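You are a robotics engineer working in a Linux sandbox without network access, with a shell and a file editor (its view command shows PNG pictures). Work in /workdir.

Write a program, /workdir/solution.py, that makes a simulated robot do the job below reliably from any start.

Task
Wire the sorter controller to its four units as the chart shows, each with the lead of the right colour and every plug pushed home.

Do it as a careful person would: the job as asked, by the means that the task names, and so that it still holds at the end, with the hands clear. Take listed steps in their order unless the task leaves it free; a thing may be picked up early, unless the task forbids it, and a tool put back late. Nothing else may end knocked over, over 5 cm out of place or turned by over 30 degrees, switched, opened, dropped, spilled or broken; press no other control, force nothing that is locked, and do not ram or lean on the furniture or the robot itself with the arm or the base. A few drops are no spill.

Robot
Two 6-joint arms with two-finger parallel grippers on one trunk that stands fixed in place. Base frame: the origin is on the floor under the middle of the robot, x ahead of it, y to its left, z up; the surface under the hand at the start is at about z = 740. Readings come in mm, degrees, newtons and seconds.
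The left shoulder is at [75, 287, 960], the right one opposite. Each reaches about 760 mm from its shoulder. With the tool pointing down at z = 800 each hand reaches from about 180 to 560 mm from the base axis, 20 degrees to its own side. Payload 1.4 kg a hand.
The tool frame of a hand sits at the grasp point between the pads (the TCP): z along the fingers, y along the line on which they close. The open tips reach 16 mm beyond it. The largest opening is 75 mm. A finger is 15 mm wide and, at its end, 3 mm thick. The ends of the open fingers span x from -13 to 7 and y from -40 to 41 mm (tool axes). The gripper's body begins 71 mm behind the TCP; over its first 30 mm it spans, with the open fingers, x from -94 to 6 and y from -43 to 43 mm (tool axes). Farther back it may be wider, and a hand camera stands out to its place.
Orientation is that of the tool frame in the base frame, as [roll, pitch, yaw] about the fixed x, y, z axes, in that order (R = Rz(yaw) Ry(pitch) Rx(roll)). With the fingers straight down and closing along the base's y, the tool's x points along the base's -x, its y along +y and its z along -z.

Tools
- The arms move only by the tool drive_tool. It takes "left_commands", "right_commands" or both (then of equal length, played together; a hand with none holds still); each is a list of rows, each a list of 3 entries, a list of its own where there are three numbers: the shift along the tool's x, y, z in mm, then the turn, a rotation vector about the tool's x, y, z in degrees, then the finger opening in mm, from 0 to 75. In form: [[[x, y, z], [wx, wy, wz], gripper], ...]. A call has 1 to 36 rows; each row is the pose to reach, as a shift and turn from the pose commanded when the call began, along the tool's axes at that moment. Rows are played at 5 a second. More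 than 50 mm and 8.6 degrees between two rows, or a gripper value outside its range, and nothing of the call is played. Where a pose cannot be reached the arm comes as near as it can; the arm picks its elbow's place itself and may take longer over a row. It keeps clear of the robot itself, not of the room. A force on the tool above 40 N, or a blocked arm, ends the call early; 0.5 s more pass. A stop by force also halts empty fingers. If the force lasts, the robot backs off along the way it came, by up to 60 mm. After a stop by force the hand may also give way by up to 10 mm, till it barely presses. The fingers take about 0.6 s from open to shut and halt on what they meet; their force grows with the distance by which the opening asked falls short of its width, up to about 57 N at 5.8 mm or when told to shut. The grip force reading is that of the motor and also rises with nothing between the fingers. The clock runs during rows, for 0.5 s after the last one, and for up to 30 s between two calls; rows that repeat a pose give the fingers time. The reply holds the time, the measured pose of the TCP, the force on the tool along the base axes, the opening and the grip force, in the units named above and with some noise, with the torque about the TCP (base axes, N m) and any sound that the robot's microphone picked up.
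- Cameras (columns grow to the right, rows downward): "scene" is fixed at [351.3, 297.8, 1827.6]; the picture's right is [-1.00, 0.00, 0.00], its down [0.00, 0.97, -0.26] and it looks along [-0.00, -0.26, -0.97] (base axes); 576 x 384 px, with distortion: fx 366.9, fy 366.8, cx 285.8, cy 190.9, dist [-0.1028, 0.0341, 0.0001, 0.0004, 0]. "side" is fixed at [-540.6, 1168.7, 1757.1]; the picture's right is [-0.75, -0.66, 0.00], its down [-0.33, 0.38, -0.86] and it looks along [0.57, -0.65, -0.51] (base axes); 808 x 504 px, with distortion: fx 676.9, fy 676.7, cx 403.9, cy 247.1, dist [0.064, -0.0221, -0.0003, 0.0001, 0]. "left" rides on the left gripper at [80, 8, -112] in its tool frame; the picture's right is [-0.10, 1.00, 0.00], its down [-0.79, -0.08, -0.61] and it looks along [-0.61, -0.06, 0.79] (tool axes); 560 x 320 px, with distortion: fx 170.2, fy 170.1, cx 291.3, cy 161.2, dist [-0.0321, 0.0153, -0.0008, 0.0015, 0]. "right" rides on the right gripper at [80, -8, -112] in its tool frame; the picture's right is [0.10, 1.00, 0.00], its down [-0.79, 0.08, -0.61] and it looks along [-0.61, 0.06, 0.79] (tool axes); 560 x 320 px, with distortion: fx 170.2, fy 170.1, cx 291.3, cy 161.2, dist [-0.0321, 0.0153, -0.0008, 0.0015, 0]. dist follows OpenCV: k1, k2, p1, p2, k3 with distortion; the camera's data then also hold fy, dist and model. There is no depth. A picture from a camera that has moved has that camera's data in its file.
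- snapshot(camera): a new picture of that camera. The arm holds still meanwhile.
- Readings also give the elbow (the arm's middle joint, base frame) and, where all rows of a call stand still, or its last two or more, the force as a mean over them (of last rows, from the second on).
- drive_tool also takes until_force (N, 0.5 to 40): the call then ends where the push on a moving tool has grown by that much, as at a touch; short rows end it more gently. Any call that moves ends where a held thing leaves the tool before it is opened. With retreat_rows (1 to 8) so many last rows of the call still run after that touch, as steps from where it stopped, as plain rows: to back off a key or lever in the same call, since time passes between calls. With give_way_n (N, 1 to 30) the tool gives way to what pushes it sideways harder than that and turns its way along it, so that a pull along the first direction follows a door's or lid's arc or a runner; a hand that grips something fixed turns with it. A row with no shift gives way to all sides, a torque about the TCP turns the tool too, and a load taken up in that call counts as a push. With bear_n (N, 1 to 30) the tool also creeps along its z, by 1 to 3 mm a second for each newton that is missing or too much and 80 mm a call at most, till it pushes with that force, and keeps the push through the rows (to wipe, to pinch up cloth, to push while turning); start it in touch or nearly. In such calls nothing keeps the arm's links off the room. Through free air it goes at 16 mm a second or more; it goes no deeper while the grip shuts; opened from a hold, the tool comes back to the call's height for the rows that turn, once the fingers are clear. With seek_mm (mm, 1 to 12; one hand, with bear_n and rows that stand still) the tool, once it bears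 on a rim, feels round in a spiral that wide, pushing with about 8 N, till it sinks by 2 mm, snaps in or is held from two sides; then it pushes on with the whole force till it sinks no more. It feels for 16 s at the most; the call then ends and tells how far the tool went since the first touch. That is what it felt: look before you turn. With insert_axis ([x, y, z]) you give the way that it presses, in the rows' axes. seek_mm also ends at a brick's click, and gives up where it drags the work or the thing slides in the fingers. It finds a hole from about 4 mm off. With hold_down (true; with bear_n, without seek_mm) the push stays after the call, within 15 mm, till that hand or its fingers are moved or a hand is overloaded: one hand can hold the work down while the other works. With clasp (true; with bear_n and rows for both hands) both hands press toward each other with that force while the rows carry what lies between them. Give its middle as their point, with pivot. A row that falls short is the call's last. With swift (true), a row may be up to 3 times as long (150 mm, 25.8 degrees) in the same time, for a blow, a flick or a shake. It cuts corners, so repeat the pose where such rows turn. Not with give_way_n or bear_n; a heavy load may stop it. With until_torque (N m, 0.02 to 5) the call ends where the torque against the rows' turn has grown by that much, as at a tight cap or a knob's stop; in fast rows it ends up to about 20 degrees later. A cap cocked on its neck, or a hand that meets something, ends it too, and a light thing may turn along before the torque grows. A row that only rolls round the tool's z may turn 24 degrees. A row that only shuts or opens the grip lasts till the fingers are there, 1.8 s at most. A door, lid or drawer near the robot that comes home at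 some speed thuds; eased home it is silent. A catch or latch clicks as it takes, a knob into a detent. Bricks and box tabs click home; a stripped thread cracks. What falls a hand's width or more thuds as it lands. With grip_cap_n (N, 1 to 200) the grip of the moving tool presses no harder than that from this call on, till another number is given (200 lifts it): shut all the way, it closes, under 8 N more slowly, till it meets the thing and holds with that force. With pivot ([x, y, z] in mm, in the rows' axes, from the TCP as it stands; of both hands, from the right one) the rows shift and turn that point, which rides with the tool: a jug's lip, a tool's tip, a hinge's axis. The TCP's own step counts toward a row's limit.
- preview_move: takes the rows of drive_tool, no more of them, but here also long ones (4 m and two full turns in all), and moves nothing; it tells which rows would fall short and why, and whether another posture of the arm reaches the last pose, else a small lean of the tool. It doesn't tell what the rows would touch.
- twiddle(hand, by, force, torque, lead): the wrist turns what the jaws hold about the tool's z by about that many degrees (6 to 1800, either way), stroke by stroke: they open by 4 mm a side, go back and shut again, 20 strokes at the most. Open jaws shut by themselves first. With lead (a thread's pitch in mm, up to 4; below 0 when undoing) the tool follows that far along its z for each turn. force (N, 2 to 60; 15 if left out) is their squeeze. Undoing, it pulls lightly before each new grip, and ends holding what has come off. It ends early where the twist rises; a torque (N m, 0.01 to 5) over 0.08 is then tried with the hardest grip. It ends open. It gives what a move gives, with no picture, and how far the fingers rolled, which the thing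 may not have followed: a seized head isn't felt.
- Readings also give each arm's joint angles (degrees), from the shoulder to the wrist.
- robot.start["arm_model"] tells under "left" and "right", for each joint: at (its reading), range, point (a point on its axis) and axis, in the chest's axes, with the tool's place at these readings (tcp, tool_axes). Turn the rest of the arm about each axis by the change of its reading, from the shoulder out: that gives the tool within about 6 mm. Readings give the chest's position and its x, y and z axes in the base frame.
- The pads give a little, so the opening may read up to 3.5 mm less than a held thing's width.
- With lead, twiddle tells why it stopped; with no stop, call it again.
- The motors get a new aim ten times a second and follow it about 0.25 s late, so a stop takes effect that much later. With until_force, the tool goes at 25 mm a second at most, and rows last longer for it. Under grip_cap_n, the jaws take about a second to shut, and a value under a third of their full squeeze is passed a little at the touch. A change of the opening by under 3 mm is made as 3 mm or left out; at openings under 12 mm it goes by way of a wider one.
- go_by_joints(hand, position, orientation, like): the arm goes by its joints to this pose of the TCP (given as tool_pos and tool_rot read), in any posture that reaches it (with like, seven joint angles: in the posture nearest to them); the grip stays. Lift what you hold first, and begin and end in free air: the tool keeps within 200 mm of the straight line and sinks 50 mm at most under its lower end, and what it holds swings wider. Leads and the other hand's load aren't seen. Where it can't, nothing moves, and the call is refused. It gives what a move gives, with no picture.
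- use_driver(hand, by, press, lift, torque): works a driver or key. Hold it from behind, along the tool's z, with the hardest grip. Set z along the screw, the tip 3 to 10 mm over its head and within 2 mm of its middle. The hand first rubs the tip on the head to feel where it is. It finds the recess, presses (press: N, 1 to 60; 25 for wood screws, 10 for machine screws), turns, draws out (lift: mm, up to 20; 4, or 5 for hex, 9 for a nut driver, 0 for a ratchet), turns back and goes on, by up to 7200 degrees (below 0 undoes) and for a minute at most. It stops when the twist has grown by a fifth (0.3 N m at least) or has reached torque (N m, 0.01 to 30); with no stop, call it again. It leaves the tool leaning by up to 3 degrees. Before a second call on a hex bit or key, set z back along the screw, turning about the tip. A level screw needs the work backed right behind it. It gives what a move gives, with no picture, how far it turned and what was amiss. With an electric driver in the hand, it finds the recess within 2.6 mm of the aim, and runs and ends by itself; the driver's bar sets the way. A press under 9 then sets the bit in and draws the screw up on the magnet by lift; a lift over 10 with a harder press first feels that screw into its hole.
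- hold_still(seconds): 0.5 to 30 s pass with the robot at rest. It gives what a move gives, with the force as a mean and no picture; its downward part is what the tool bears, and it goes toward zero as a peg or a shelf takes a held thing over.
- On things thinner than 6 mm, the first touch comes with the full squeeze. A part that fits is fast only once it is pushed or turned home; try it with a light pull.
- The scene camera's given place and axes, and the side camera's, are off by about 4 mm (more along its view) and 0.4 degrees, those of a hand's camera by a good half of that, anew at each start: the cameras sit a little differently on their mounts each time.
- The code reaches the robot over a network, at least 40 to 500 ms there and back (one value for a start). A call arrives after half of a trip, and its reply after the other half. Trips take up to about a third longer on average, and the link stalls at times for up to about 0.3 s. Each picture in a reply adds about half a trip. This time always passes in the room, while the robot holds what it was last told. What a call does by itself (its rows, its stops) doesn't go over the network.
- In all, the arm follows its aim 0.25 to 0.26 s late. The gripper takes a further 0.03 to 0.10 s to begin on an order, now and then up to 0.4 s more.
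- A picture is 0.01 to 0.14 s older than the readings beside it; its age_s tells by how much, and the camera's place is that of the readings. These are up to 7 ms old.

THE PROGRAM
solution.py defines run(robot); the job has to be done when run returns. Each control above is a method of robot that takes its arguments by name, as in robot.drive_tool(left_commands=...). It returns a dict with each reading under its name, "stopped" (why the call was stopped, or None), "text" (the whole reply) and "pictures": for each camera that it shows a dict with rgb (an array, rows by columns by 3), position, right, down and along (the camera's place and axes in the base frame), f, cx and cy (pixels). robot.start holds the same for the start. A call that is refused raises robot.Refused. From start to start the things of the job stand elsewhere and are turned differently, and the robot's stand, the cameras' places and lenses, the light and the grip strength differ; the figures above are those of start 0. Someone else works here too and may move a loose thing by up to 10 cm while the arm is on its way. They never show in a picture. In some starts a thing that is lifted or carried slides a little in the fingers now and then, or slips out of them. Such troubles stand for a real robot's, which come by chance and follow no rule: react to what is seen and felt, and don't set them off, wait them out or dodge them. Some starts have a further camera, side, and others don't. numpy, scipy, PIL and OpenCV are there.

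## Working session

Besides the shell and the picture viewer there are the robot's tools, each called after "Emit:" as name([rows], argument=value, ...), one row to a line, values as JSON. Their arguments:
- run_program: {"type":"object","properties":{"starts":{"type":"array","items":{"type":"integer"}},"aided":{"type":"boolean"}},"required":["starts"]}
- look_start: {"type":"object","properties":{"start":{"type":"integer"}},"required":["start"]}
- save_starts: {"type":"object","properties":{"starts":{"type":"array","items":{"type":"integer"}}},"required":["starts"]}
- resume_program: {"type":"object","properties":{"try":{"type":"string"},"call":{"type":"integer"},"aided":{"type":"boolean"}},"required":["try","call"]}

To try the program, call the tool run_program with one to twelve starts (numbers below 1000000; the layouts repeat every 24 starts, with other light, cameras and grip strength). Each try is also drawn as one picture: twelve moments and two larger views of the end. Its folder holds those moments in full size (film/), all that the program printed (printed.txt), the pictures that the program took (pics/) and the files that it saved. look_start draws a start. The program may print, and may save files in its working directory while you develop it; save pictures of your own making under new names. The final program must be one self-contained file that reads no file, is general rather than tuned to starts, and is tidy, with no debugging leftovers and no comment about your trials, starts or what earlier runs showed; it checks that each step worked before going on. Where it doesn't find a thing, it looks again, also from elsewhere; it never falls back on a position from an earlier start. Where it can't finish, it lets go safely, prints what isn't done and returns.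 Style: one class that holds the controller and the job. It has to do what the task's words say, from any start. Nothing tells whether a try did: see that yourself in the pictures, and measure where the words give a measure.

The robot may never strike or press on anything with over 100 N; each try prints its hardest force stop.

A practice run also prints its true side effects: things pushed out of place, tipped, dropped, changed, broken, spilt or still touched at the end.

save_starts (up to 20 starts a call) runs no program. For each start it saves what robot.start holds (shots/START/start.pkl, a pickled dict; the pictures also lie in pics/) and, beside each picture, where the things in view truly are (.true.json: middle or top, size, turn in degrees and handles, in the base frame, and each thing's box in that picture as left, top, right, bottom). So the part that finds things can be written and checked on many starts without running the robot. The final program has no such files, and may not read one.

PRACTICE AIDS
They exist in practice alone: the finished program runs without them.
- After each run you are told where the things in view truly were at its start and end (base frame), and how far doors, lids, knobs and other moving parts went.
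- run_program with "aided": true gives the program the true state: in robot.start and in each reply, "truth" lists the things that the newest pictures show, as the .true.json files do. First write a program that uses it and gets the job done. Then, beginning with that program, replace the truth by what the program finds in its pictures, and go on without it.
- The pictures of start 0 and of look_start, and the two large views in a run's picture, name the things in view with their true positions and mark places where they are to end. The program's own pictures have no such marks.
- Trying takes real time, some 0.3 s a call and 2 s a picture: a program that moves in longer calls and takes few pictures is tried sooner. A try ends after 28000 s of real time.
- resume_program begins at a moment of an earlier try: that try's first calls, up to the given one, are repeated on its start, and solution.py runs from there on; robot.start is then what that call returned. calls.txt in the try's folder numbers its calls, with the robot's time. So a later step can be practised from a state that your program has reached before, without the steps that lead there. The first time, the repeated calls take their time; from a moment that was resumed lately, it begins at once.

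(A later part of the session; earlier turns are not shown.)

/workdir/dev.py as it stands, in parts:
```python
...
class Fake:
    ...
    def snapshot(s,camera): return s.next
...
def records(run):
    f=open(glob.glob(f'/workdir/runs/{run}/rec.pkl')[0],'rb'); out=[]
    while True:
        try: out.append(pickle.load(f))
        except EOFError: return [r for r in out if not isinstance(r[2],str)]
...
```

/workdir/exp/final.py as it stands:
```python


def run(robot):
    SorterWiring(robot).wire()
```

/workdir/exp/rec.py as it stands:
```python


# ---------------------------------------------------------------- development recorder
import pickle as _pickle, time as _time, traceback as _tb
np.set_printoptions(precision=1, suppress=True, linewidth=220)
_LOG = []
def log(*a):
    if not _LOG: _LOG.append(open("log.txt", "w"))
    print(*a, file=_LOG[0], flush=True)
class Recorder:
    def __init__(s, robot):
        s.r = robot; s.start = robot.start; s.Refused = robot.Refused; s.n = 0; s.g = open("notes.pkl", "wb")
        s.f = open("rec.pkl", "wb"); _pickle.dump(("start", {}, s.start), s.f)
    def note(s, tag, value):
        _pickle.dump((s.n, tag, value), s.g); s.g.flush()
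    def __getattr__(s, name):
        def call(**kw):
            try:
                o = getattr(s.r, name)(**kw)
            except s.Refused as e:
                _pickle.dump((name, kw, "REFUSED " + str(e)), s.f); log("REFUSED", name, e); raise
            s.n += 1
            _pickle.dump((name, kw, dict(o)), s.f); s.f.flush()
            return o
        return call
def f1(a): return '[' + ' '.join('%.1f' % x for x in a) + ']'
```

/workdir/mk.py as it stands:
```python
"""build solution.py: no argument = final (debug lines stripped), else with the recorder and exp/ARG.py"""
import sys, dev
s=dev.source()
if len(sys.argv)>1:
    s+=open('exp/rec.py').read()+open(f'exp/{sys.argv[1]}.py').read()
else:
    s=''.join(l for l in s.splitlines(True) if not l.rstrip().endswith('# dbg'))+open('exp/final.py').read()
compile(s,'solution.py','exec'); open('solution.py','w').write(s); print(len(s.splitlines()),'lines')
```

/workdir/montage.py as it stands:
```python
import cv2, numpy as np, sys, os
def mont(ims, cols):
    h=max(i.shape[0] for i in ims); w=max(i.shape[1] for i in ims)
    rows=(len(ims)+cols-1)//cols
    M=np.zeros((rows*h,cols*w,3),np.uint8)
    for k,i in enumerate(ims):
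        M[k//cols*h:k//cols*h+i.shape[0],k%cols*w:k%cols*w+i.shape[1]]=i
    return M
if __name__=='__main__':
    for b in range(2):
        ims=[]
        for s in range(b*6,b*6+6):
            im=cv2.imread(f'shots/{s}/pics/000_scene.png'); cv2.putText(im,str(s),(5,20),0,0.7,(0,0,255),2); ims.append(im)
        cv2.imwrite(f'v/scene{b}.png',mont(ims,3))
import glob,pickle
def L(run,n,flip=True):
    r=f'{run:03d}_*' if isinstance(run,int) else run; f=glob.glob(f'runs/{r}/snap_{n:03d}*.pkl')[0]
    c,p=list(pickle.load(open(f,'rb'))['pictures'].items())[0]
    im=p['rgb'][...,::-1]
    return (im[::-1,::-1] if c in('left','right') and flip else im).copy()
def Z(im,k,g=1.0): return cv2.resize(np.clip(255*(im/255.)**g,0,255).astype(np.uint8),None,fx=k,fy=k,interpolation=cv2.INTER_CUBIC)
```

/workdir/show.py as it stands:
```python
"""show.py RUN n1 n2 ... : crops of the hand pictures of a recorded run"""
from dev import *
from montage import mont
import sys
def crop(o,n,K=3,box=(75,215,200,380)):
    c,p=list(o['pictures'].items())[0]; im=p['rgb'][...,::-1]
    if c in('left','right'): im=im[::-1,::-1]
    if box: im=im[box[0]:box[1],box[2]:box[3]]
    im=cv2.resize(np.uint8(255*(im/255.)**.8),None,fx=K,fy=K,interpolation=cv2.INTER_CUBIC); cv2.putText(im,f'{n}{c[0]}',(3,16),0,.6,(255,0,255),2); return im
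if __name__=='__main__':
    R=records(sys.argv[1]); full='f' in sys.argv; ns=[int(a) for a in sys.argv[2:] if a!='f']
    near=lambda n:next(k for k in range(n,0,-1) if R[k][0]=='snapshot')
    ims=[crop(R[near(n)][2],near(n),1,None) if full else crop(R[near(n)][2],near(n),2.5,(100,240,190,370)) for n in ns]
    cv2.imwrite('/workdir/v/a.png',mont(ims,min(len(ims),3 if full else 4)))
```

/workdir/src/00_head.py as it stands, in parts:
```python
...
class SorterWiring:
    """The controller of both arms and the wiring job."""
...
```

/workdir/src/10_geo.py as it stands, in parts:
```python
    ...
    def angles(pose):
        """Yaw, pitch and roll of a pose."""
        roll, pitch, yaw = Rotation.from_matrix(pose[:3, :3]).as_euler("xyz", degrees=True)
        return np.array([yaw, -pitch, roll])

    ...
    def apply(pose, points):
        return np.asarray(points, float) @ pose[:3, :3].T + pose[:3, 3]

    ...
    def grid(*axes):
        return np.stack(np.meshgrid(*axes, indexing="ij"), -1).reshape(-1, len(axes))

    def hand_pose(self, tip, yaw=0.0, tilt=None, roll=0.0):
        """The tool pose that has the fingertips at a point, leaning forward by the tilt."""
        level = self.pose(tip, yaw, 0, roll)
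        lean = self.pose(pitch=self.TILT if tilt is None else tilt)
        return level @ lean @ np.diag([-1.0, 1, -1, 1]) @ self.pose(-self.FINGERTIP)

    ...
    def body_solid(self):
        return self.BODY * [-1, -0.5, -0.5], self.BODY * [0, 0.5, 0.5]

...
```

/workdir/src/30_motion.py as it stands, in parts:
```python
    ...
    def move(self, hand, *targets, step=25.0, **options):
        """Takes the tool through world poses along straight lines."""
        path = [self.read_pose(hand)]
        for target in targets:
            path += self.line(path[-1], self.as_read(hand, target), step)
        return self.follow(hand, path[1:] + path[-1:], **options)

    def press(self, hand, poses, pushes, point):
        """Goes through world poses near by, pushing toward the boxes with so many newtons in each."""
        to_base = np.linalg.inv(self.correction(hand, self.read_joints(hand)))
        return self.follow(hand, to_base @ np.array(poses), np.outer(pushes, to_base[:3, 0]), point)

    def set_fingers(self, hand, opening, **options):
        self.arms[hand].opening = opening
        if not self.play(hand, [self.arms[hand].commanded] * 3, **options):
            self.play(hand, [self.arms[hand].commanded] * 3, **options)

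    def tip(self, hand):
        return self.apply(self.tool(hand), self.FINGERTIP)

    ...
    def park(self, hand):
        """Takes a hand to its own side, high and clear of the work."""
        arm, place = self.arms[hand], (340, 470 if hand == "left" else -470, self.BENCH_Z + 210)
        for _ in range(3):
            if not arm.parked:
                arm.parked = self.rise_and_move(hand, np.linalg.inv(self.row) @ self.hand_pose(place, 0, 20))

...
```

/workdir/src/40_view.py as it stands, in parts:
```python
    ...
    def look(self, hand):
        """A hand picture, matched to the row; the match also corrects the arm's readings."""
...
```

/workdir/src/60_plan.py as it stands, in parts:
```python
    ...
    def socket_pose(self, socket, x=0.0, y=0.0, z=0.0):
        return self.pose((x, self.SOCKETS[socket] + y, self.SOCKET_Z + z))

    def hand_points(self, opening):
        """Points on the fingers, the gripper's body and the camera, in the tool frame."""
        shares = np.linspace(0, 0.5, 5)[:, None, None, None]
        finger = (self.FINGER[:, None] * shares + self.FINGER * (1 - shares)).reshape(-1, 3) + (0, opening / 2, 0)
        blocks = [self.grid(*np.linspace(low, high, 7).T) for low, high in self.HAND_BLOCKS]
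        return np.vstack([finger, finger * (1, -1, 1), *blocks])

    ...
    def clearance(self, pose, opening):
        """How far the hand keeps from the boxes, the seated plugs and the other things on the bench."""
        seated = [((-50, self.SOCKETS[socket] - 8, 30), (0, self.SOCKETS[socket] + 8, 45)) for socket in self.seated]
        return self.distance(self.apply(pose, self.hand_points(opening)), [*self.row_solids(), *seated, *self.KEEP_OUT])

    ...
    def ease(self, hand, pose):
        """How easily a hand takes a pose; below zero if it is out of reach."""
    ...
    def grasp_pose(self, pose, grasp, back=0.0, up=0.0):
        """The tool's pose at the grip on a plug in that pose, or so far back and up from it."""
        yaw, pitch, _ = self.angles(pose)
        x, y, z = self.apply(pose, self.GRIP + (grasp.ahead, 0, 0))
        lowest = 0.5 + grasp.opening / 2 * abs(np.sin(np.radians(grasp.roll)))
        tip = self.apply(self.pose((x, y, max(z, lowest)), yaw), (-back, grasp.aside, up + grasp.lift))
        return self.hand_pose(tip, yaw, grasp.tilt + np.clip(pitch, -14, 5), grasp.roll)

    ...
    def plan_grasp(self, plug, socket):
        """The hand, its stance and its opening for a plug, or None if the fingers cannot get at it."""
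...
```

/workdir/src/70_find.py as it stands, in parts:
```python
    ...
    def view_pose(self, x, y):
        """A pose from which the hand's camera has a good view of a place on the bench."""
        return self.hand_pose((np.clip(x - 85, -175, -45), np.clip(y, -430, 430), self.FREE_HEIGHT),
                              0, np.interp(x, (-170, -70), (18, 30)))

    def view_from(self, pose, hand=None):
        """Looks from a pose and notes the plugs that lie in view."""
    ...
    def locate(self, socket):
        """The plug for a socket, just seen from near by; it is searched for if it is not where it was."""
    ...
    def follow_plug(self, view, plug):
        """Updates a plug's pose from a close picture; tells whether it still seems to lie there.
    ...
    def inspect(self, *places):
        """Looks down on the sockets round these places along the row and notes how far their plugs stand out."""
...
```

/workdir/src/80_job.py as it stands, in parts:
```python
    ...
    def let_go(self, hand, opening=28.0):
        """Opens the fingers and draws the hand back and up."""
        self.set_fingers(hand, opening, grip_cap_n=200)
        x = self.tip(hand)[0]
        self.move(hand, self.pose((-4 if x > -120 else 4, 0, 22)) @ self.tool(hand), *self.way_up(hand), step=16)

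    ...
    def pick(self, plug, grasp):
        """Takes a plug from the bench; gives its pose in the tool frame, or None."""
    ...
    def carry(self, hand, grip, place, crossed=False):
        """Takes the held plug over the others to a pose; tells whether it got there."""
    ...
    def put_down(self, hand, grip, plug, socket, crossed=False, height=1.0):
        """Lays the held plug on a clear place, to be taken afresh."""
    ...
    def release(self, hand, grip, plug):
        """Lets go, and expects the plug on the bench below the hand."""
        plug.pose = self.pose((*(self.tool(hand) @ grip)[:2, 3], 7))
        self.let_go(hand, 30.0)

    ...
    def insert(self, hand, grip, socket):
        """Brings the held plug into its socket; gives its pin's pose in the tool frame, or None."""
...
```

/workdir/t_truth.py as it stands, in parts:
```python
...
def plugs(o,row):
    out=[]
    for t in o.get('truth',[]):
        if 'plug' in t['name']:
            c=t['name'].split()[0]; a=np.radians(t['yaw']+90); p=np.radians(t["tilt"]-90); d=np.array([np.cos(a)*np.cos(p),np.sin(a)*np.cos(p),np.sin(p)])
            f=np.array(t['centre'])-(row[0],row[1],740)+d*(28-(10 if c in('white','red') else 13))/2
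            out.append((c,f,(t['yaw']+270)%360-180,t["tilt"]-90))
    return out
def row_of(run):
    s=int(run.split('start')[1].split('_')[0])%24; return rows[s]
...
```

Emit:
resume_program(try="057_start154", call=351, aided=true)

```text
start 154: the program ran to its end; ended at 2211 s after 997 calls; force stops 0; side effects: none; picture: runs/059_start154/film.png
truly, at the start (base frame, mm): yellow lead middle [331.0, 230.0, 744.0]; yellow plug middle [404.0, 431.0, 747.0], turned -85.0 degrees; yellow plug middle [435.0, 43.0, 747.0], turned -87.0 degrees; red lead middle [330.0, 236.0, 744.0]; red plug middle [407.0, 376.0, 747.0], turned -94.0 degrees; red plug middle [376.0, 84.0, 748.0], turned -97.0 degrees; white lead middle [399.0, -204.0, 743.0]; white plug middle [450.0, 4.0, 747.0], turned -80.0 degrees; white plug middle [520.0, -380.0, 747.0], turned -80.0 degrees; blue lead middle [369.0, -274.0, 744.0]; blue plug middle [436.0, -131.0, 747.0], turned -92.0 degrees; blue plug middle [431.0, -420.0, 747.0], turned -91.0 degrees
truly, at the end (base frame, mm): yellow lead middle [387.0, 88.0, 755.0]; yellow plug middle [402.0, 283.0, 750.0], turned 102.0 degrees; yellow plug middle [475.0, 30.0, 778.0], turned 90.0 degrees; red lead middle [398.0, 62.0, 757.0]; red plug middle [473.0, 190.0, 778.0], turned -92.0 degrees; red plug middle [473.0, -70.0, 778.0], turned -89.0 degrees; white lead middle [384.0, -84.0, 760.0]; white plug middle [474.0, 80.0, 778.0], turned -91.0 degrees; white plug middle [474.0, -181.0, 778.0], turned -88.0 degrees; blue lead middle [399.0, -151.0, 759.0]; blue plug middle [475.0, -20.0, 778.0], turned -91.0 degrees; blue plug middle [475.0, -285.0, 778.0], turned -90.0 degrees; sorting cup middle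 [493.0, -535.0, 762.0], turned -90.0 degrees; scrap tray middle [558.0, 580.0, 755.0], turned -90.0 degrees; bearing ball middle [439.0, -613.0, 761.0], turned -90.0 degrees; bearing ball middle [397.0, -613.0, 761.0], turned -90.0 degrees
```

```bash
cd /workdir; grep "==\|shut\|put down\|heard\|END" runs/059_start154/log.txt | cut -c1-70 | awk '{printf "%s | ", $0; if (NR%4==0) print ""}' | sed 's/  */ /g' | cut -c1-220 | head -60; python3 - <<'EOF'
from t_truth import *
run='059_start154'; R=records(run); row=row_of(run)
import re
L=open('runs/'+run+'/log.txt').read().split('\n')
for l in L:
    if '==' in l:
        n=int(l.split()[0]); 
        k=next(k for k in range(n,0,-1) if R[k][0]=='snapshot')
        print(l[:32].ljust(32),*['(%.0f,%.0f,%.0f|%d,%d)'%(*f,a,p) for c,f,a,p in plugs(R[k][2],row) if c=='yellow'])
EOF
```

```text
18 == connect SENSOR 651.5 | 29 shut 13.1 56.9 | 30 put down [-28.0 265.0 8.0] 41 | 37 == connect SENSOR 678.5 | 
48 shut 13.1 56.9 | 49 put down [-28.0 265.0 8.0] 39 | 56 == connect SENSOR 706.3 | 67 shut 13.1 57.1 | 
68 put down [-28.0 260.0 8.0] 37 | 73 == unplug B 732.3 | 81 shut 15.0 57.0 | 82 heard pop | 
83 put down [-28.0 25.0 38.0] 38 | 92 == connect B 762.0 | 109 == connect B 797.3 | 109 == unplug A 797.3 | 
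117 shut 15.0 57.3 | 118 heard pop | 119 put down [-28.0 120.0 8.0] 38 | 129 == connect B 838.1 | 
137 shut 18.9 56.9 | 141 shut 15.0 56.7 | 149 heard snap | 157 == connect A 893.0 | 
168 shut 15.0 57.1 | 185 == connect A 942.7 | 197 shut 15.4 56.7 | 205 heard snap | 
212 == connect SENSOR 985.8 | 223 shut 13.1 57.0 | 224 put down [-28.0 260.0 8.0] 38 | 231 == connect SENSOR 1013.7 | 
242 shut 13.1 56.6 | 243 put down [-28.0 230.0 8.0] 37 | 252 == connect SENSOR 1043.3 | 261 shut 13.1 56.3 | 
262 put down [-85.0 295.0 8.0] 39 | 267 == unplug B 1065.8 | 273 shut 15.0 57.3 | 274 heard pop | 
276 put down [-28.0 20.0 37.0] 38 | 285 == connect B 1095.6 | 297 shut 15.0 56.8 | 306 heard snap | 
313 == connect SENSOR 1141.4 | 324 shut 13.1 56.6 | 325 put down [-28.0 365.0 8.0] 38 | 332 == connect SENSOR 1170.9 | 
345 shut 13.1 57.2 | 346 put down [-85.0 295.0 8.0] 37 | 355 == connect SENSOR 1201.3 | 365 shut 12.8 56.8 | 
366 put down [-85.0 295.0 7.9] 54 | 371 == unplug B 1228.0 | 377 shut 15.0 57.0 | 378 heard pop | 
379 put down [-28.0 120.0 37.0] 38 | 391 == connect B 1263.9 | 399 == connect B 1279.0 | 407 == connect B 1295.4 | 
417 shut 13.1 56.8 | 418 put down [-28.0 130.0 8.0] 31 | 426 == connect B 1331.3 | 434 shut 13.1 56.8 | 
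435 put down [-28.0 230.0 8.4] 26 | 442 == connect B 1359.6 | 459 shut 15.0 56.4 | 460 put down [-28.0 245.0 8.0] 39 | 
467 == connect B 1395.7 | 482 == connect B 1421.1 | 495 shut 15.0 56.9 | 504 heard snap | 
511 == connect SENSOR 1476.3 | 517 == connect SENSOR 1487.3 | 533 shut 15.0 56.9 | 534 put down [-85.0 295.0 8.0] 32 | 
543 == connect SENSOR 1527.6 | 552 shut 13.1 57.4 | 553 put down [-28.0 230.0 8.0] 39 | 562 == connect SENSOR 1556.8 | 
573 shut 13.1 57.2 | 574 put down [-28.0 230.0 8.0] 37 | 583 == connect SENSOR 1588.0 | 592 shut 13.1 56.8 | 
593 put down [-28.0 230.0 8.0] 39 | 602 == connect SENSOR 1617.9 | 619 == connect SENSOR 1645.2 | 628 shut 13.1 57.0 | 
629 put down [-28.0 230.0 8.0] 38 | 638 == connect SENSOR 1674.0 | 649 shut 13.1 57.3 | 650 put down [-28.0 230.0 8.0] 38 | 
659 == connect SENSOR 1704.8 | 668 shut 13.1 57.2 | 669 put down [-28.0 230.0 8.0] 38 | 678 == connect SENSOR 1733.3 | 
687 shut 13.1 57.0 | 688 put down [-28.0 230.0 8.0] 38 | 697 == connect SENSOR 1763.7 | 708 shut 13.1 57.1 | 
709 put down [-28.0 230.0 8.0] 38 | 716 == connect SENSOR 1793.7 | 727 shut 19.8 56.7 | 742 shut 19.5 57.1 | 
746 shut 19.5 56.6 | 750 == connect SENSOR 1840.6 | 759 shut 19.8 57.3 | 766 shut 13.1 56.8 | 
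767 put down [-28.0 230.0 8.0] 39 | 776 == connect SENSOR 1880.1 | 793 == connect SENSOR 1910.2 | 804 shut 13.1 57.2 | 
805 put down [-28.0 230.0 8.0] 39 | 814 == connect SENSOR 1940.6 | 825 shut 13.1 57.3 | 826 put down [-28.0 230.0 8.0] 38 | 
835 == connect SENSOR 1970.4 | 846 shut 13.1 57.1 | 847 put down [-28.0 230.0 8.0] 37 | 854 == connect SENSOR 1998.5 | 
863 shut 13.1 57.5 | 864 put down [-28.0 230.0 8.0] 39 | 871 == connect SENSOR 2023.5 | 882 shut 13.1 56.8 | 
883 put down [-28.0 230.0 8.0] 38 | 890 == connect SENSOR 2050.9 | 903 shut 13.1 56.8 | 904 put down [-28.0 230.0 8.0] 39 | 
913 == connect SENSOR 2082.2 | 922 shut 13.1 56.9 | 923 put down [-28.0 230.0 8.0] 38 | 932 == connect SENSOR 2110.8 | 
943 shut 13.1 56.9 | 944 put down [-28.0 230.0 8.0] 37 | 953 == connect SENSOR 2140.9 | 961 shut 13.1 56.5 | 
962 put down [-28.0 230.0 8.0] 37 | 971 == connect SENSOR 2168.6 | END {'GATES': np.float64(0.417204297593612), 'C': np.float64(0.1545468 | 
18 == connect SENSOR 651.5       (-28,319,8|109,-7) (-15,25,38|-180,1)
37 == connect SENSOR 678.5       (-50,318,8|112,-7) (-15,25,38|-180,1)
56 == connect SENSOR 706.3       (-44,312,8|108,-6) (-15,25,38|-180,1)
73 == unplug B 732.3             (-40,269,22|89,-8) (-15,25,38|-180,1)
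92 == connect B 762.0            (-46,318,9|75,-8) (-13,61,10|66,-14)
109 == connect B 797.3           (-46,322,9|82,-8) (-25,60,10|63,-7)
109 == unplug A 797.3            (-46,322,9|82,-8) (-25,60,10|63,-7)
129 == connect B 838.1           (-40,320,10|57,-10) (-25,60,10|63,-8)
157 == connect A 893.0           (-45,323,9|81,-10) (0,25,38|0,0)
185 == connect A 942.7           (-44,323,9|74,-10) (0,25,38|0,0)
212 == connect SENSOR 985.8      (-48,325,8|95,-7) (0,25,38|0,0)
231 == connect SENSOR 1013.7     (-35,280,8|84,-4) (0,25,38|0,0)
252 == connect SENSOR 1043.3     (-20,298,9|48,-6) (0,25,38|0,0)
267 == unplug B 1065.8           (-98,304,22|93,-7) (0,25,38|0,0)
285 == connect B 1095.6          (-97,344,8|151,-4) (-33,16,9|15,-8)
313 == connect SENSOR 1141.4     (-95,346,8|150,-5) (-1,25,38|0,-1)
332 == connect SENSOR 1170.9     (-45,376,8|106,-5) (-1,25,38|0,-1)
355 == connect SENSOR 1201.3     (-109,374,8|126,-5) (-1,25,38|0,-1)
371 == unplug B 1228.0           (-89,289,25|-87,14) (-0,25,38|0,0)
391 == connect B 1263.9          (-93,381,8|145,-3) (-74,131,11|90,-18)
399 == connect B 1279.0          (-93,381,8|145,-3) (-74,131,11|90,-18)
407 == connect B 1295.4          (-93,381,8|145,-3) (-74,131,11|90,-18)
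426 == connect B 1331.3          (-93,383,8|144,-4) (-60,128,10|108,-17)
442 == connect B 1359.6          (-78,345,7|-60,0) (-68,233,7|-178,1)
467 == connect B 1395.7          (-64,340,7|-57,0) (-53,241,8|178,2)
482 == connect B 1421.1          (-27,347,7|-81,0) (-66,343,7|-176,0)
511 == connect SENSOR 1476.3     (-30,335,7|-103,0) (-14,25,38|-180,0)
517 == connect SENSOR 1487.3     (-30,335,7|-103,0) (-14,25,38|-180,0)
543 == connect SENSOR 1527.6     (-97,315,8|145,-12) (-14,25,38|-180,0)
562 == connect SENSOR 1556.8     (-87,311,8|145,-12) (-14,25,38|-180,0)
583 == connect SENSOR 1588.0     (-78,307,8|140,-12) (-14,25,38|-180,0)
602 == connect SENSOR 1617.9     (-89,302,9|-172,-9) (-14,25,38|-180,0)
619 == connect SENSOR 1645.2     (-75,295,8|117,-11) (-14,25,38|-180,0)
638 == connect SENSOR 1674.0     (-75,299,8|135,-12) (-14,25,38|-180,0)
659 == connect SENSOR 1704.8     (-91,298,11|-138,0) (-14,25,38|-180,0)
678 == connect SENSOR 1733.3     (-96,300,10|-146,-4) (-14,25,38|-180,0)
697 == connect SENSOR 1763.7     (-123,304,11|-125,0) (-14,25,38|-180,0)
716 == connect SENSOR 1793.7     (-81,301,11|-130,0) (-14,25,38|-180,0)
750 == connect SENSOR 1840.6     (-78,296,11|-128,0) (-14,25,38|-180,0)
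776 == connect SENSOR 1880.1     (-79,286,11|-132,0) (-14,25,38|-180,0)
793 == connect SENSOR 1910.2     (-96,280,10|-156,-3) (-16,25,38|-180,0)
814 == connect SENSOR 1940.6     (-86,277,10|-153,-2) (-16,25,38|-180,0)
835 == connect SENSOR 1970.4     (-86,275,10|-151,-2) (-16,25,38|-180,0)
854 == connect SENSOR 1998.5     (-83,275,10|-154,-2) (-16,25,38|-180,0)
871 == connect SENSOR 2023.5     (-89,277,10|-149,-1) (-16,25,38|-180,0)
890 == connect SENSOR 2050.9     (-78,272,10|-157,-3) (-16,25,38|-180,0)
913 == connect SENSOR 2082.2     (-80,272,10|-160,-3) (-16,25,38|-180,0)
932 == connect SENSOR 2110.8     (-90,277,10|-149,-1) (-16,25,38|-180,0)
953 == connect SENSOR 2140.9     (-89,277,10|-149,-1) (-16,25,38|-180,0)
971 == connect SENSOR 2168.6     (-85,274,10|-152,-2) (-16,25,38|-180,0)
```

```bash
cd /workdir && cat > exp/side.py <<'EOF'
def run(robot):
    J = SorterWiring(Recorder(robot))
    J.row = J.pose((483.0, 4.6, 740))
    def truth():
        v = J.robot.snapshot(camera="left")
        return [(np.round(np.array(t["centre"]) - (483, 4.6, 740)).tolist(), round(t["yaw"] + 90), round(t["tilt"] - 90)) for t in v["truth"] if t["name"].startswith("yellow plug") and t["centre"][1] > 100]
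    try:
        for h in J.HANDS: J.arms[h].adrift = True
        for h in J.HANDS: J.park(h)
        J.seated = {s: 0.0 for s in J.SOCKETS if s != "SENSOR"}; J.latched = set(J.seated)
        J.view_from(J.view_pose(-90, 300), "left")
        for yaw, roll, x, y in TRIALS:
            for k in range(3):
                plug = J.locate("SENSOR"); grasp = plug and J.plan_grasp(plug, "SENSOR")
                log(J.robot.n, "== state", truth(), grasp and vars(grasp))
                grip = grasp and J.pick(plug, grasp)
                if grip is not None: break
                J.failures["SENSOR"] += 1
            if grip is None: break
            hand = grasp.hand; tilt = np.degrees(np.arctan2(grip[2, 0], -grip[2, 2]))
            log(J.robot.n, "== width", J.reading[hand + "_width"], "tilt", round(tilt))
            pose = J.pose((x, y, 7), yaw) @ J.pose(pitch=-14 if roll else np.clip(tilt, 20, 42) - tilt, roll=roll)
            lowest = np.vstack([J.grid(*zip(*J.body_solid())), J.apply(np.linalg.inv(grip), J.FINGERTIP)])
            pose[2, 3] += 1 - J.apply(pose, lowest)[:, 2].min()
            tool = pose @ np.linalg.inv(grip)
            log(J.robot.n, "== trial", yaw, roll, x, y, "clear %.0f ease %.0f" % (J.clearance(tool, 28), J.ease(hand, tool)))
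            if J.clearance(tool, 28) < 5 or J.ease(hand, tool) < 0:
                J.put_down(hand, grip, plug, "SENSOR"); continue
            upright = J.pose((x, y, 45), yaw)
            J.carry(hand, grip, upright)
            for up, step in ((20, 30), (0, 6)):
                J.move(hand, J.pose((0, 0, up)) @ tool, step=step)
                if up: J.look(hand)
            if roll:
                J.set_fingers(hand, 24.0)
                clear = J.tool(hand) @ J.pose((0, 0, -40))
                J.move(hand, clear, step=8)
                J.move(hand, J.pose((0, 0, 30)) @ clear, J.pose((0, 0, 30)) @ upright @ np.linalg.inv(grip), step=30)
            J.release(hand, grip, plug)
        J.locate("SENSOR"); log(J.robot.n, "== state", truth())
    except Exception:
        log(_tb.format_exc()); raise

TRIALS = ((75, 0, -80, 370), (0, 0, -45, 290), (-55, 0, -45, 300), (0, 0, -45, 290), (45, -68, -70, 370), (0, 0, -45, 290), (45, 0, -60, 420), (-25, -68, -45, 300))
EOF
python3 mk.py side
```

```text
1784 lines
```

Emit:
resume_program(try="057_start154", call=351, aided=true)

```text
start 154: the program ran to its end; ended at 888 s after 180 calls; force stops 1, the hardest at 40 N; side effects: none; picture: runs/060_start154/film.png
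truly, at the start (base frame, mm): yellow lead middle [331.0, 230.0, 744.0]; yellow plug middle [404.0, 431.0, 747.0], turned -85.0 degrees; yellow plug middle [435.0, 43.0, 747.0], turned -87.0 degrees; red lead middle [330.0, 236.0, 744.0]; red plug middle [407.0, 376.0, 747.0], turned -94.0 degrees; red plug middle [376.0, 84.0, 748.0], turned -97.0 degrees; white lead middle [399.0, -204.0, 743.0]; white plug middle [450.0, 4.0, 747.0], turned -80.0 degrees; white plug middle [520.0, -380.0, 747.0], turned -80.0 degrees; blue lead middle [369.0, -274.0, 744.0]; blue plug middle [436.0, -131.0, 747.0], turned -92.0 degrees; blue plug middle [431.0, -420.0, 747.0], turned -91.0 degrees
truly, at the end (base frame, mm): yellow lead middle [384.0, 152.0, 762.0]; yellow plug middle [452.0, 332.0, 749.0], turned -6.0 degrees; yellow plug middle [475.0, 30.0, 778.0], turned 90.0 degrees; red lead middle [396.0, 61.0, 758.0]; red plug middle [473.0, 190.0, 777.0], turned -91.0 degrees; red plug middle [473.0, -70.0, 778.0], turned -89.0 degrees; white lead middle [382.0, -76.0, 758.0]; white plug middle [474.0, 80.0, 778.0], turned -91.0 degrees; white plug middle [474.0, -180.0, 778.0], turned -89.0 degrees; blue lead middle [398.0, -150.0, 758.0]; blue plug middle [475.0, -20.0, 778.0], turned -90.0 degrees; blue plug middle [475.0, -285.0, 778.0], turned -90.0 degrees; bearing ball middle [397.0, -613.0, 761.0], turned -90.0 degrees; sorting cup middle [493.0, -535.0, 762.0], turned -90.0 degrees; bearing ball middle [439.0, -613.0, 761.0], turned -90.0 degrees; bearing ball middle [397.0, -655.0, 761.0], turned -90.0 degrees
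```

```bash
cd /workdir; grep "==\|STOP\|shut" runs/060_start154/log.txt | cut -c1-130
```

```text
8 == state [([-26.0, 312.0, 9.0], 109, -7)] {'hand': 'left', 'tilt': 38, 'slant': 1, 'opening': 34, 'ahead': 0, 'aside': 0, 'lift'
20    shut 13.1 57.1
21 == width 13.1 tilt 40
21 == trial 75 0 -80 370 clear 37 ease 88
29 == state [([-84.0, 354.0, 9.0], 160, -5)] {'hand': 'left', 'tilt': 38, 'slant': 1, 'opening': 34, 'ahead': 0, 'aside': 0, 'lift
39    shut 13.1 57.2
40 == width 13.1 tilt 40
40 == trial 0 0 -45 290 clear 55 ease 74
48 == state [([-54.0, 332.0, 9.0], 121, -5)] {'hand': 'left', 'tilt': 38, 'slant': 1, 'opening': 34, 'ahead': 0, 'aside': 0, 'lift
57    shut 12.8 57.6
58 == width 12.8 tilt 52
58 == trial -55 0 -45 300 clear 26 ease 88
66 == state [([-43.0, 324.0, 9.0], 78, -10)] {'hand': 'left', 'tilt': 38, 'slant': 1, 'opening': 34, 'ahead': 0, 'aside': 0, 'lift
80    shut 13.1 56.6
81 == width 13.1 tilt 39
81 == trial 0 0 -45 290 clear 51 ease 76
89 == state [([-60.0, 294.0, 9.0], 88, -11)] {'hand': 'left', 'tilt': 38, 'slant': 1, 'opening': 34, 'ahead': 0, 'aside': 0, 'lift
99    shut 13.1 57.4
100 == width 13.1 tilt 37
100 == trial 45 -68 -70 370 clear 77 ease 46
106    STOP out of reach
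107    STOP out of reach
112 == state [([-70.0, 354.0, 9.0], 159, -6)] {'hand': 'left', 'tilt': 38, 'slant': 1, 'opening': 34, 'ahead': 0, 'aside': 0, 'lif
124    shut 13.1 57.3
125 == width 13.1 tilt 38
125 == trial 0 0 -45 290 clear 47 ease 83
133 == state [([-55.0, 296.0, 9.0], 90, -11)] {'hand': 'left', 'tilt': 38, 'slant': 1, 'opening': 34, 'ahead': 0, 'aside': 0, 'lif
140    STOP stopped in row 6 (left hand): the force on the tool passed its limit at 40 N (the readings are from after the stop); t
145    shut 13.1 56.6
146 == width 13.1 tilt 37
146 == trial 45 0 -60 420 clear 48 ease 99
155 == state [([-67.0, 399.0, 9.0], 129, -8)] {'hand': 'left', 'tilt': 38, 'slant': 1, 'opening': 34, 'ahead': 0, 'aside': 0, 'lif
167    shut 13.1 56.8
168 == width 13.1 tilt 38
168 == trial -25 -68 -45 300 clear 18 ease 39
179 == state [([-31.0, 327.0, 9.0], 84, -9)]
```

```bash
cd /workdir && cat > exp/boot.py <<'EOF'
def run(robot):
    J = SorterWiring(Recorder(robot))
    J.row = J.pose((483.0, 4.6, 740))
    def truth(grip=None):
        v = J.robot.snapshot(camera="left")
        out = [(np.round(np.array(t["centre"]) - (483, 4.6, 740), 1).tolist(), round(t["yaw"] + 90), round(t["tilt"] - 90)) for t in v["truth"] if t["name"].startswith("yellow plug") and t["centre"][1] > 100]
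        if grip is not None:
            P = J.tool("left") @ grip
            out.append(("mine", f1(J.apply(P, (-7.5, 0, 0))), f1(J.angles(P))))
        return out
    try:
        for h in J.HANDS: J.arms[h].adrift = True
        for h in J.HANDS: J.park(h)
        J.seated = {s: 0.0 for s in J.SOCKETS if s != "SENSOR"}; J.latched = set(J.seated)
        J.view_from(J.view_pose(-90, 300), "left")
        socket = "SENSOR"
        for way in (1, -1):
            plug = J.locate(socket); grasp = J.plan_grasp(plug, socket); hand = grasp.hand
            grip = J.pick(plug, grasp)
            log(J.robot.n, "== width", J.reading[hand + "_width"], truth(grip))
            plug.pose = J.tool(hand) @ grip
            J.set_fingers(hand, 30)
            J.move(hand, J.grasp_pose(plug.pose, grasp, 18, 42), step=12)
            J.follow_plug(J.look(hand), plug)
            lying = J.pose((*plug.pose[:2, 3], 8), J.angles(plug.pose)[0], -6)
            log(J.robot.n, "== lying", f1(J.apply(lying, (-7.5, 0, 0))), f1(J.angles(lying)), truth())
            tool = lying @ J.pose(roll=way * 38) @ J.hand_pose((-40, 0, -6), 0, J.TILT + 4)
            grip = np.linalg.inv(tool) @ lying @ J.pose(roll=way * 90)
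            log(J.robot.n, "== boot", "clear %.0f ease %.0f" % (J.clearance(tool, 18), J.ease(hand, tool)), "low %.1f" % J.apply(tool, J.hand_points(18))[:, 2].min())
            J.arms[hand].opening = 18.0
            for up, step in ((45, 20), (16, 8), (0, 4), (0, 4)):
                J.move(hand, J.pose(up * J.apply(J.pose(yaw=J.angles(lying)[0], roll=way * 38), (-0.3, 0, 1))) @ tool, step=step)
                J.look(hand)
            log(J.robot.n, "   miss", f1(J.tip(hand) - J.apply(tool, J.FINGERTIP)), J.reading[hand + "_wrist_force"], truth(grip))
            J.set_fingers(hand, 0.0, grip_cap_n=200)
            log(J.robot.n, "== shut", J.reading[hand + "_width"], J.reading[hand + "_grasp_force"], truth(grip))
            J.holds_plug = lambda hand: J.reading[hand + "_width"] > 2
            J.on_its_side = lambda hand, socket: False
            J.suits = lambda *a: True
            J.measure_grip = lambda view, grip, *a: grip
            J.move(hand, J.pose((-15, 0, 45)) @ J.tool(hand), step=12)
            J.move(hand, J.socket_pose(socket, *J.STAND_OFF) @ np.linalg.inv(grip), step=20)
            J.look(hand)
            log(J.robot.n, "== stand off", J.reading[hand + "_width"], truth(grip))
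            pin = J.insert(hand, grip, socket)
            log(J.robot.n, "== inserted", pin is not None, truth(grip))
            for name in ("holds_plug", "on_its_side", "suits", "measure_grip"): delattr(J, name)
            if pin is not None:
                J.press(hand, [J.tool(hand)] * 2, (0, 0), pin[:3, 3])
            else:
                J.move(hand, J.pose((-40, 290, 12), 0, 0, -way * 90) @ np.linalg.inv(grip), step=20)
            J.set_fingers(hand, 20)
            J.move(hand, J.tool(hand) @ J.pose((0, 0, -25)), step=8)
            J.let_go(hand)
            J.inspect(300)
            log(J.robot.n, "== end", J.seated.get(socket), truth())
            if socket in J.seated: break
    except Exception:
        log(_tb.format_exc()); raise
EOF
python3 mk.py boot
```

```text
1799 lines
```

Emit:
resume_program(try="057_start154", call=351, aided=true)

```text
start 154: the program ran to its end; ended at 787 s after 120 calls; force stops 0; side effects: none; picture: runs/061_start154/film.png
truly, at the start (base frame, mm): yellow lead middle [331.0, 230.0, 744.0]; yellow plug middle [404.0, 431.0, 747.0], turned -85.0 degrees; yellow plug middle [435.0, 43.0, 747.0], turned -87.0 degrees; red lead middle [330.0, 236.0, 744.0]; red plug middle [407.0, 376.0, 747.0], turned -94.0 degrees; red plug middle [376.0, 84.0, 748.0], turned -97.0 degrees; white lead middle [399.0, -204.0, 743.0]; white plug middle [450.0, 4.0, 747.0], turned -80.0 degrees; white plug middle [520.0, -380.0, 747.0], turned -80.0 degrees; blue lead middle [369.0, -274.0, 744.0]; blue plug middle [436.0, -131.0, 747.0], turned -92.0 degrees; blue plug middle [431.0, -420.0, 747.0], turned -91.0 degrees
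truly, at the end (base frame, mm): yellow lead middle [385.0, 112.0, 761.0]; yellow plug middle [459.0, 314.0, 749.0], turned 34.0 degrees; yellow plug middle [475.0, 30.0, 778.0], turned 90.0 degrees; red lead middle [394.0, 59.0, 756.0]; red plug middle [470.0, 190.0, 776.0], turned -89.0 degrees; red plug middle [473.0, -70.0, 778.0], turned -90.0 degrees; white lead middle [382.0, -76.0, 758.0]; white plug middle [474.0, 80.0, 778.0], turned -91.0 degrees; white plug middle [474.0, -180.0, 778.0], turned -89.0 degrees; blue lead middle [398.0, -150.0, 759.0]; blue plug middle [475.0, -20.0, 778.0], turned -90.0 degrees; blue plug middle [475.0, -285.0, 778.0], turned -90.0 degrees; bearing ball middle [397.0, -613.0, 761.0], turned -90.0 degrees; sorting cup middle [493.0, -535.0, 762.0], turned -90.0 degrees; bearing ball middle [439.0, -613.0, 761.0], turned -90.0 degrees; bearing ball middle [397.0, -655.0, 761.0], turned -90.0 degrees
```

```bash
cd /workdir; grep -v "view\|seat " runs/061_start154/log.txt | cut -c1-190
```

```text
11    follow 0.89 [-12.2 314.9 7.1][17.8 0.8 0.1]0.56 [-12.7 317.7 7.0][23.7 1.0 -0.0]0.52 1.61
13    follow 0.82 [-12.5 317.2 7.0][22.9 0.8 -0.7]0.63 [-13.0 317.5 7.2][23.8 1.4 -0.3]0.59 1.73
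15    miss [0.6 -0.4 3.1] [-1.7, 0.0, 0.5]
17    miss [0.5 -0.4 2.8] [-3.6, -1.0, 3.7]
19    miss [0.5 -0.4 2.7] [-2.2, -0.8, 5.8]
20    shut 13.1 57.2
21    grip [0.8 0.1 0.5] [-0.0 -1.6 0.1] 0.75 tip [-22.4 2.3 -4.8] row 0.74
21 == width 13.1 [([-22.0, 307.4, 9.0], 117, -9), ('mine', '[-17.1 308.5 7.7]', '[21.9 -1.6 -0.3]')]
25    follow 0.88 [-11.7 312.4 7.4][22.7 -0.1 -0.4]0.54 [-10.5 312.8 6.9][22.5 1.7 -0.1]0.55 1.73
25 == lying [-17.1 308.5 8.8] [21.9 -6.0 -0.0] [([-23.0, 308.4, 9.0], 107, -7)]
26 == boot clear 1 ease 76 low 0.4
34    miss [3.7 -18.7 19.5] [-13.9, -6.5, 13.7] [([-23.0, 308.4, 9.0], 107, -7), ('mine', '[-13.0 288.5 29.2]', '[19.5 -4.5 90.1]')]
36 == shut 0.0 43.8 [([-27.0, 321.4, 9.0], 119, -7), ('mine', '[-14.3 307.9 13.7]', '[22.0 -5.5 89.7]')]
40 == stand off 0.0 [([-27.0, 321.4, 9.0], 119, -7), ('mine', '[-50.4 294.2 30.1]', '[0.3 0.2 0.2]')]
43    trim [0.8 0.8 0.3]
46    feel 0 [0.9 -0.2 0.7] [12.8 20.4 8.6]
49    trim [0.5 0.7 0.1]
52    feel 0 [1.7 0.5 2.3] [13.0 20.2 8.7]
53 == inserted False [([-27.0, 321.4, 9.0], 119, -7), ('mine', '[-48.1 290.8 33.4]', '[-0.3 0.6 0.1]')]
55    STOP out of reach
62 == end None [([-27.0, 321.4, 9.0], 119, -7)]
68    follow 0.88 [-16.8 325.9 7.0][28.5 -0.5 0.3]0.67 [-18.5 329.1 7.1][35.7 -0.2 0.0]0.62 1.69
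70    follow 0.82 [-16.1 327.2 7.1][29.4 -0.4 0.1]0.75 [-18.0 328.4 7.4][40.0 -0.7 0.1]0.54 1.58
72    miss [-1.5 -0.7 2.8] [-3.3, -1.8, 5.2]
74    miss [-1.3 -0.7 2.8] [-5.3, -1.4, 6.4]
76    shut 13.1 56.8
77    grip [0.8 0.2 1.3] [-0.1 -1.4 0.0] 0.58 tip [-23.3 2.4 -5.1] row 0.76
77 == width 13.1 [([-24.0, 319.4, 9.0], 116, -8), ('mine', '[-21.4 319.6 8.4]', '[29.0 -1.6 -0.2]')]
81    follow 0.91 [-15.1 322.2 8.1][27.1 -0.8 -0.3]0.55 [-13.7 325.1 6.9][31.1 0.2 -0.1]0.49 1.61
81 == lying [-21.4 319.6 8.8] [29.0 -6.0 0.0] [([-24.0, 319.4, 9.0], 117, -7)]
82 == boot clear 38 ease 65 low 0.4
90    miss [1.7 -0.5 1.7] [-0.4, 0.4, 1.9] [([-19.0, 316.4, 9.0], 156, -5), ('mine', '[-19.6 319.1 10.6]', '[28.8 -5.7 -90.5]')]
92 == shut 0.0 41.0 [([-16.0, 316.4, 9.0], -47, 3), ('mine', '[-19.7 315.5 11.7]', '[28.3 -5.8 -90.8]')]
96 == stand off 0.0 [([-20.0, 314.4, 9.0], 119, -6), ('mine', '[-48.6 289.7 30.8]', '[0.1 -0.1 -0.5]')]
99    trim [-0.8 0.1 -0.6]
102    feel 0 [3.1 -0.3 0.7] [13.2 7.3 7.2]
105    trim [0.4 -0.5 0.5]
108    feel 0 [0.6 0.7 -1.4] [11.5 7.1 6.2]
109 == inserted False [([-20.0, 314.4, 9.0], 119, -6), ('mine', '[-48.6 289.3 30.6]', '[-0.1 -0.1 -0.2]')]
111    STOP out of reach
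119 == end None [([-24.0, 309.4, 9.0], 124, -5)]
```

```bash
cd /workdir && python3 show.py 061_start154 77 81 84 86 88 90 91 93; python3 t_truth.py 061_start154 y 76 97
```

```text
76 y(-27,326,8|116,-8) ; 87 y(-25,321,8|146,-4) ; 89 y(-26,319,8|156,-5) ; 92 y(-11,311,9|-47,3) ; 94 y(-24,321,8|119,-6) ; 
```

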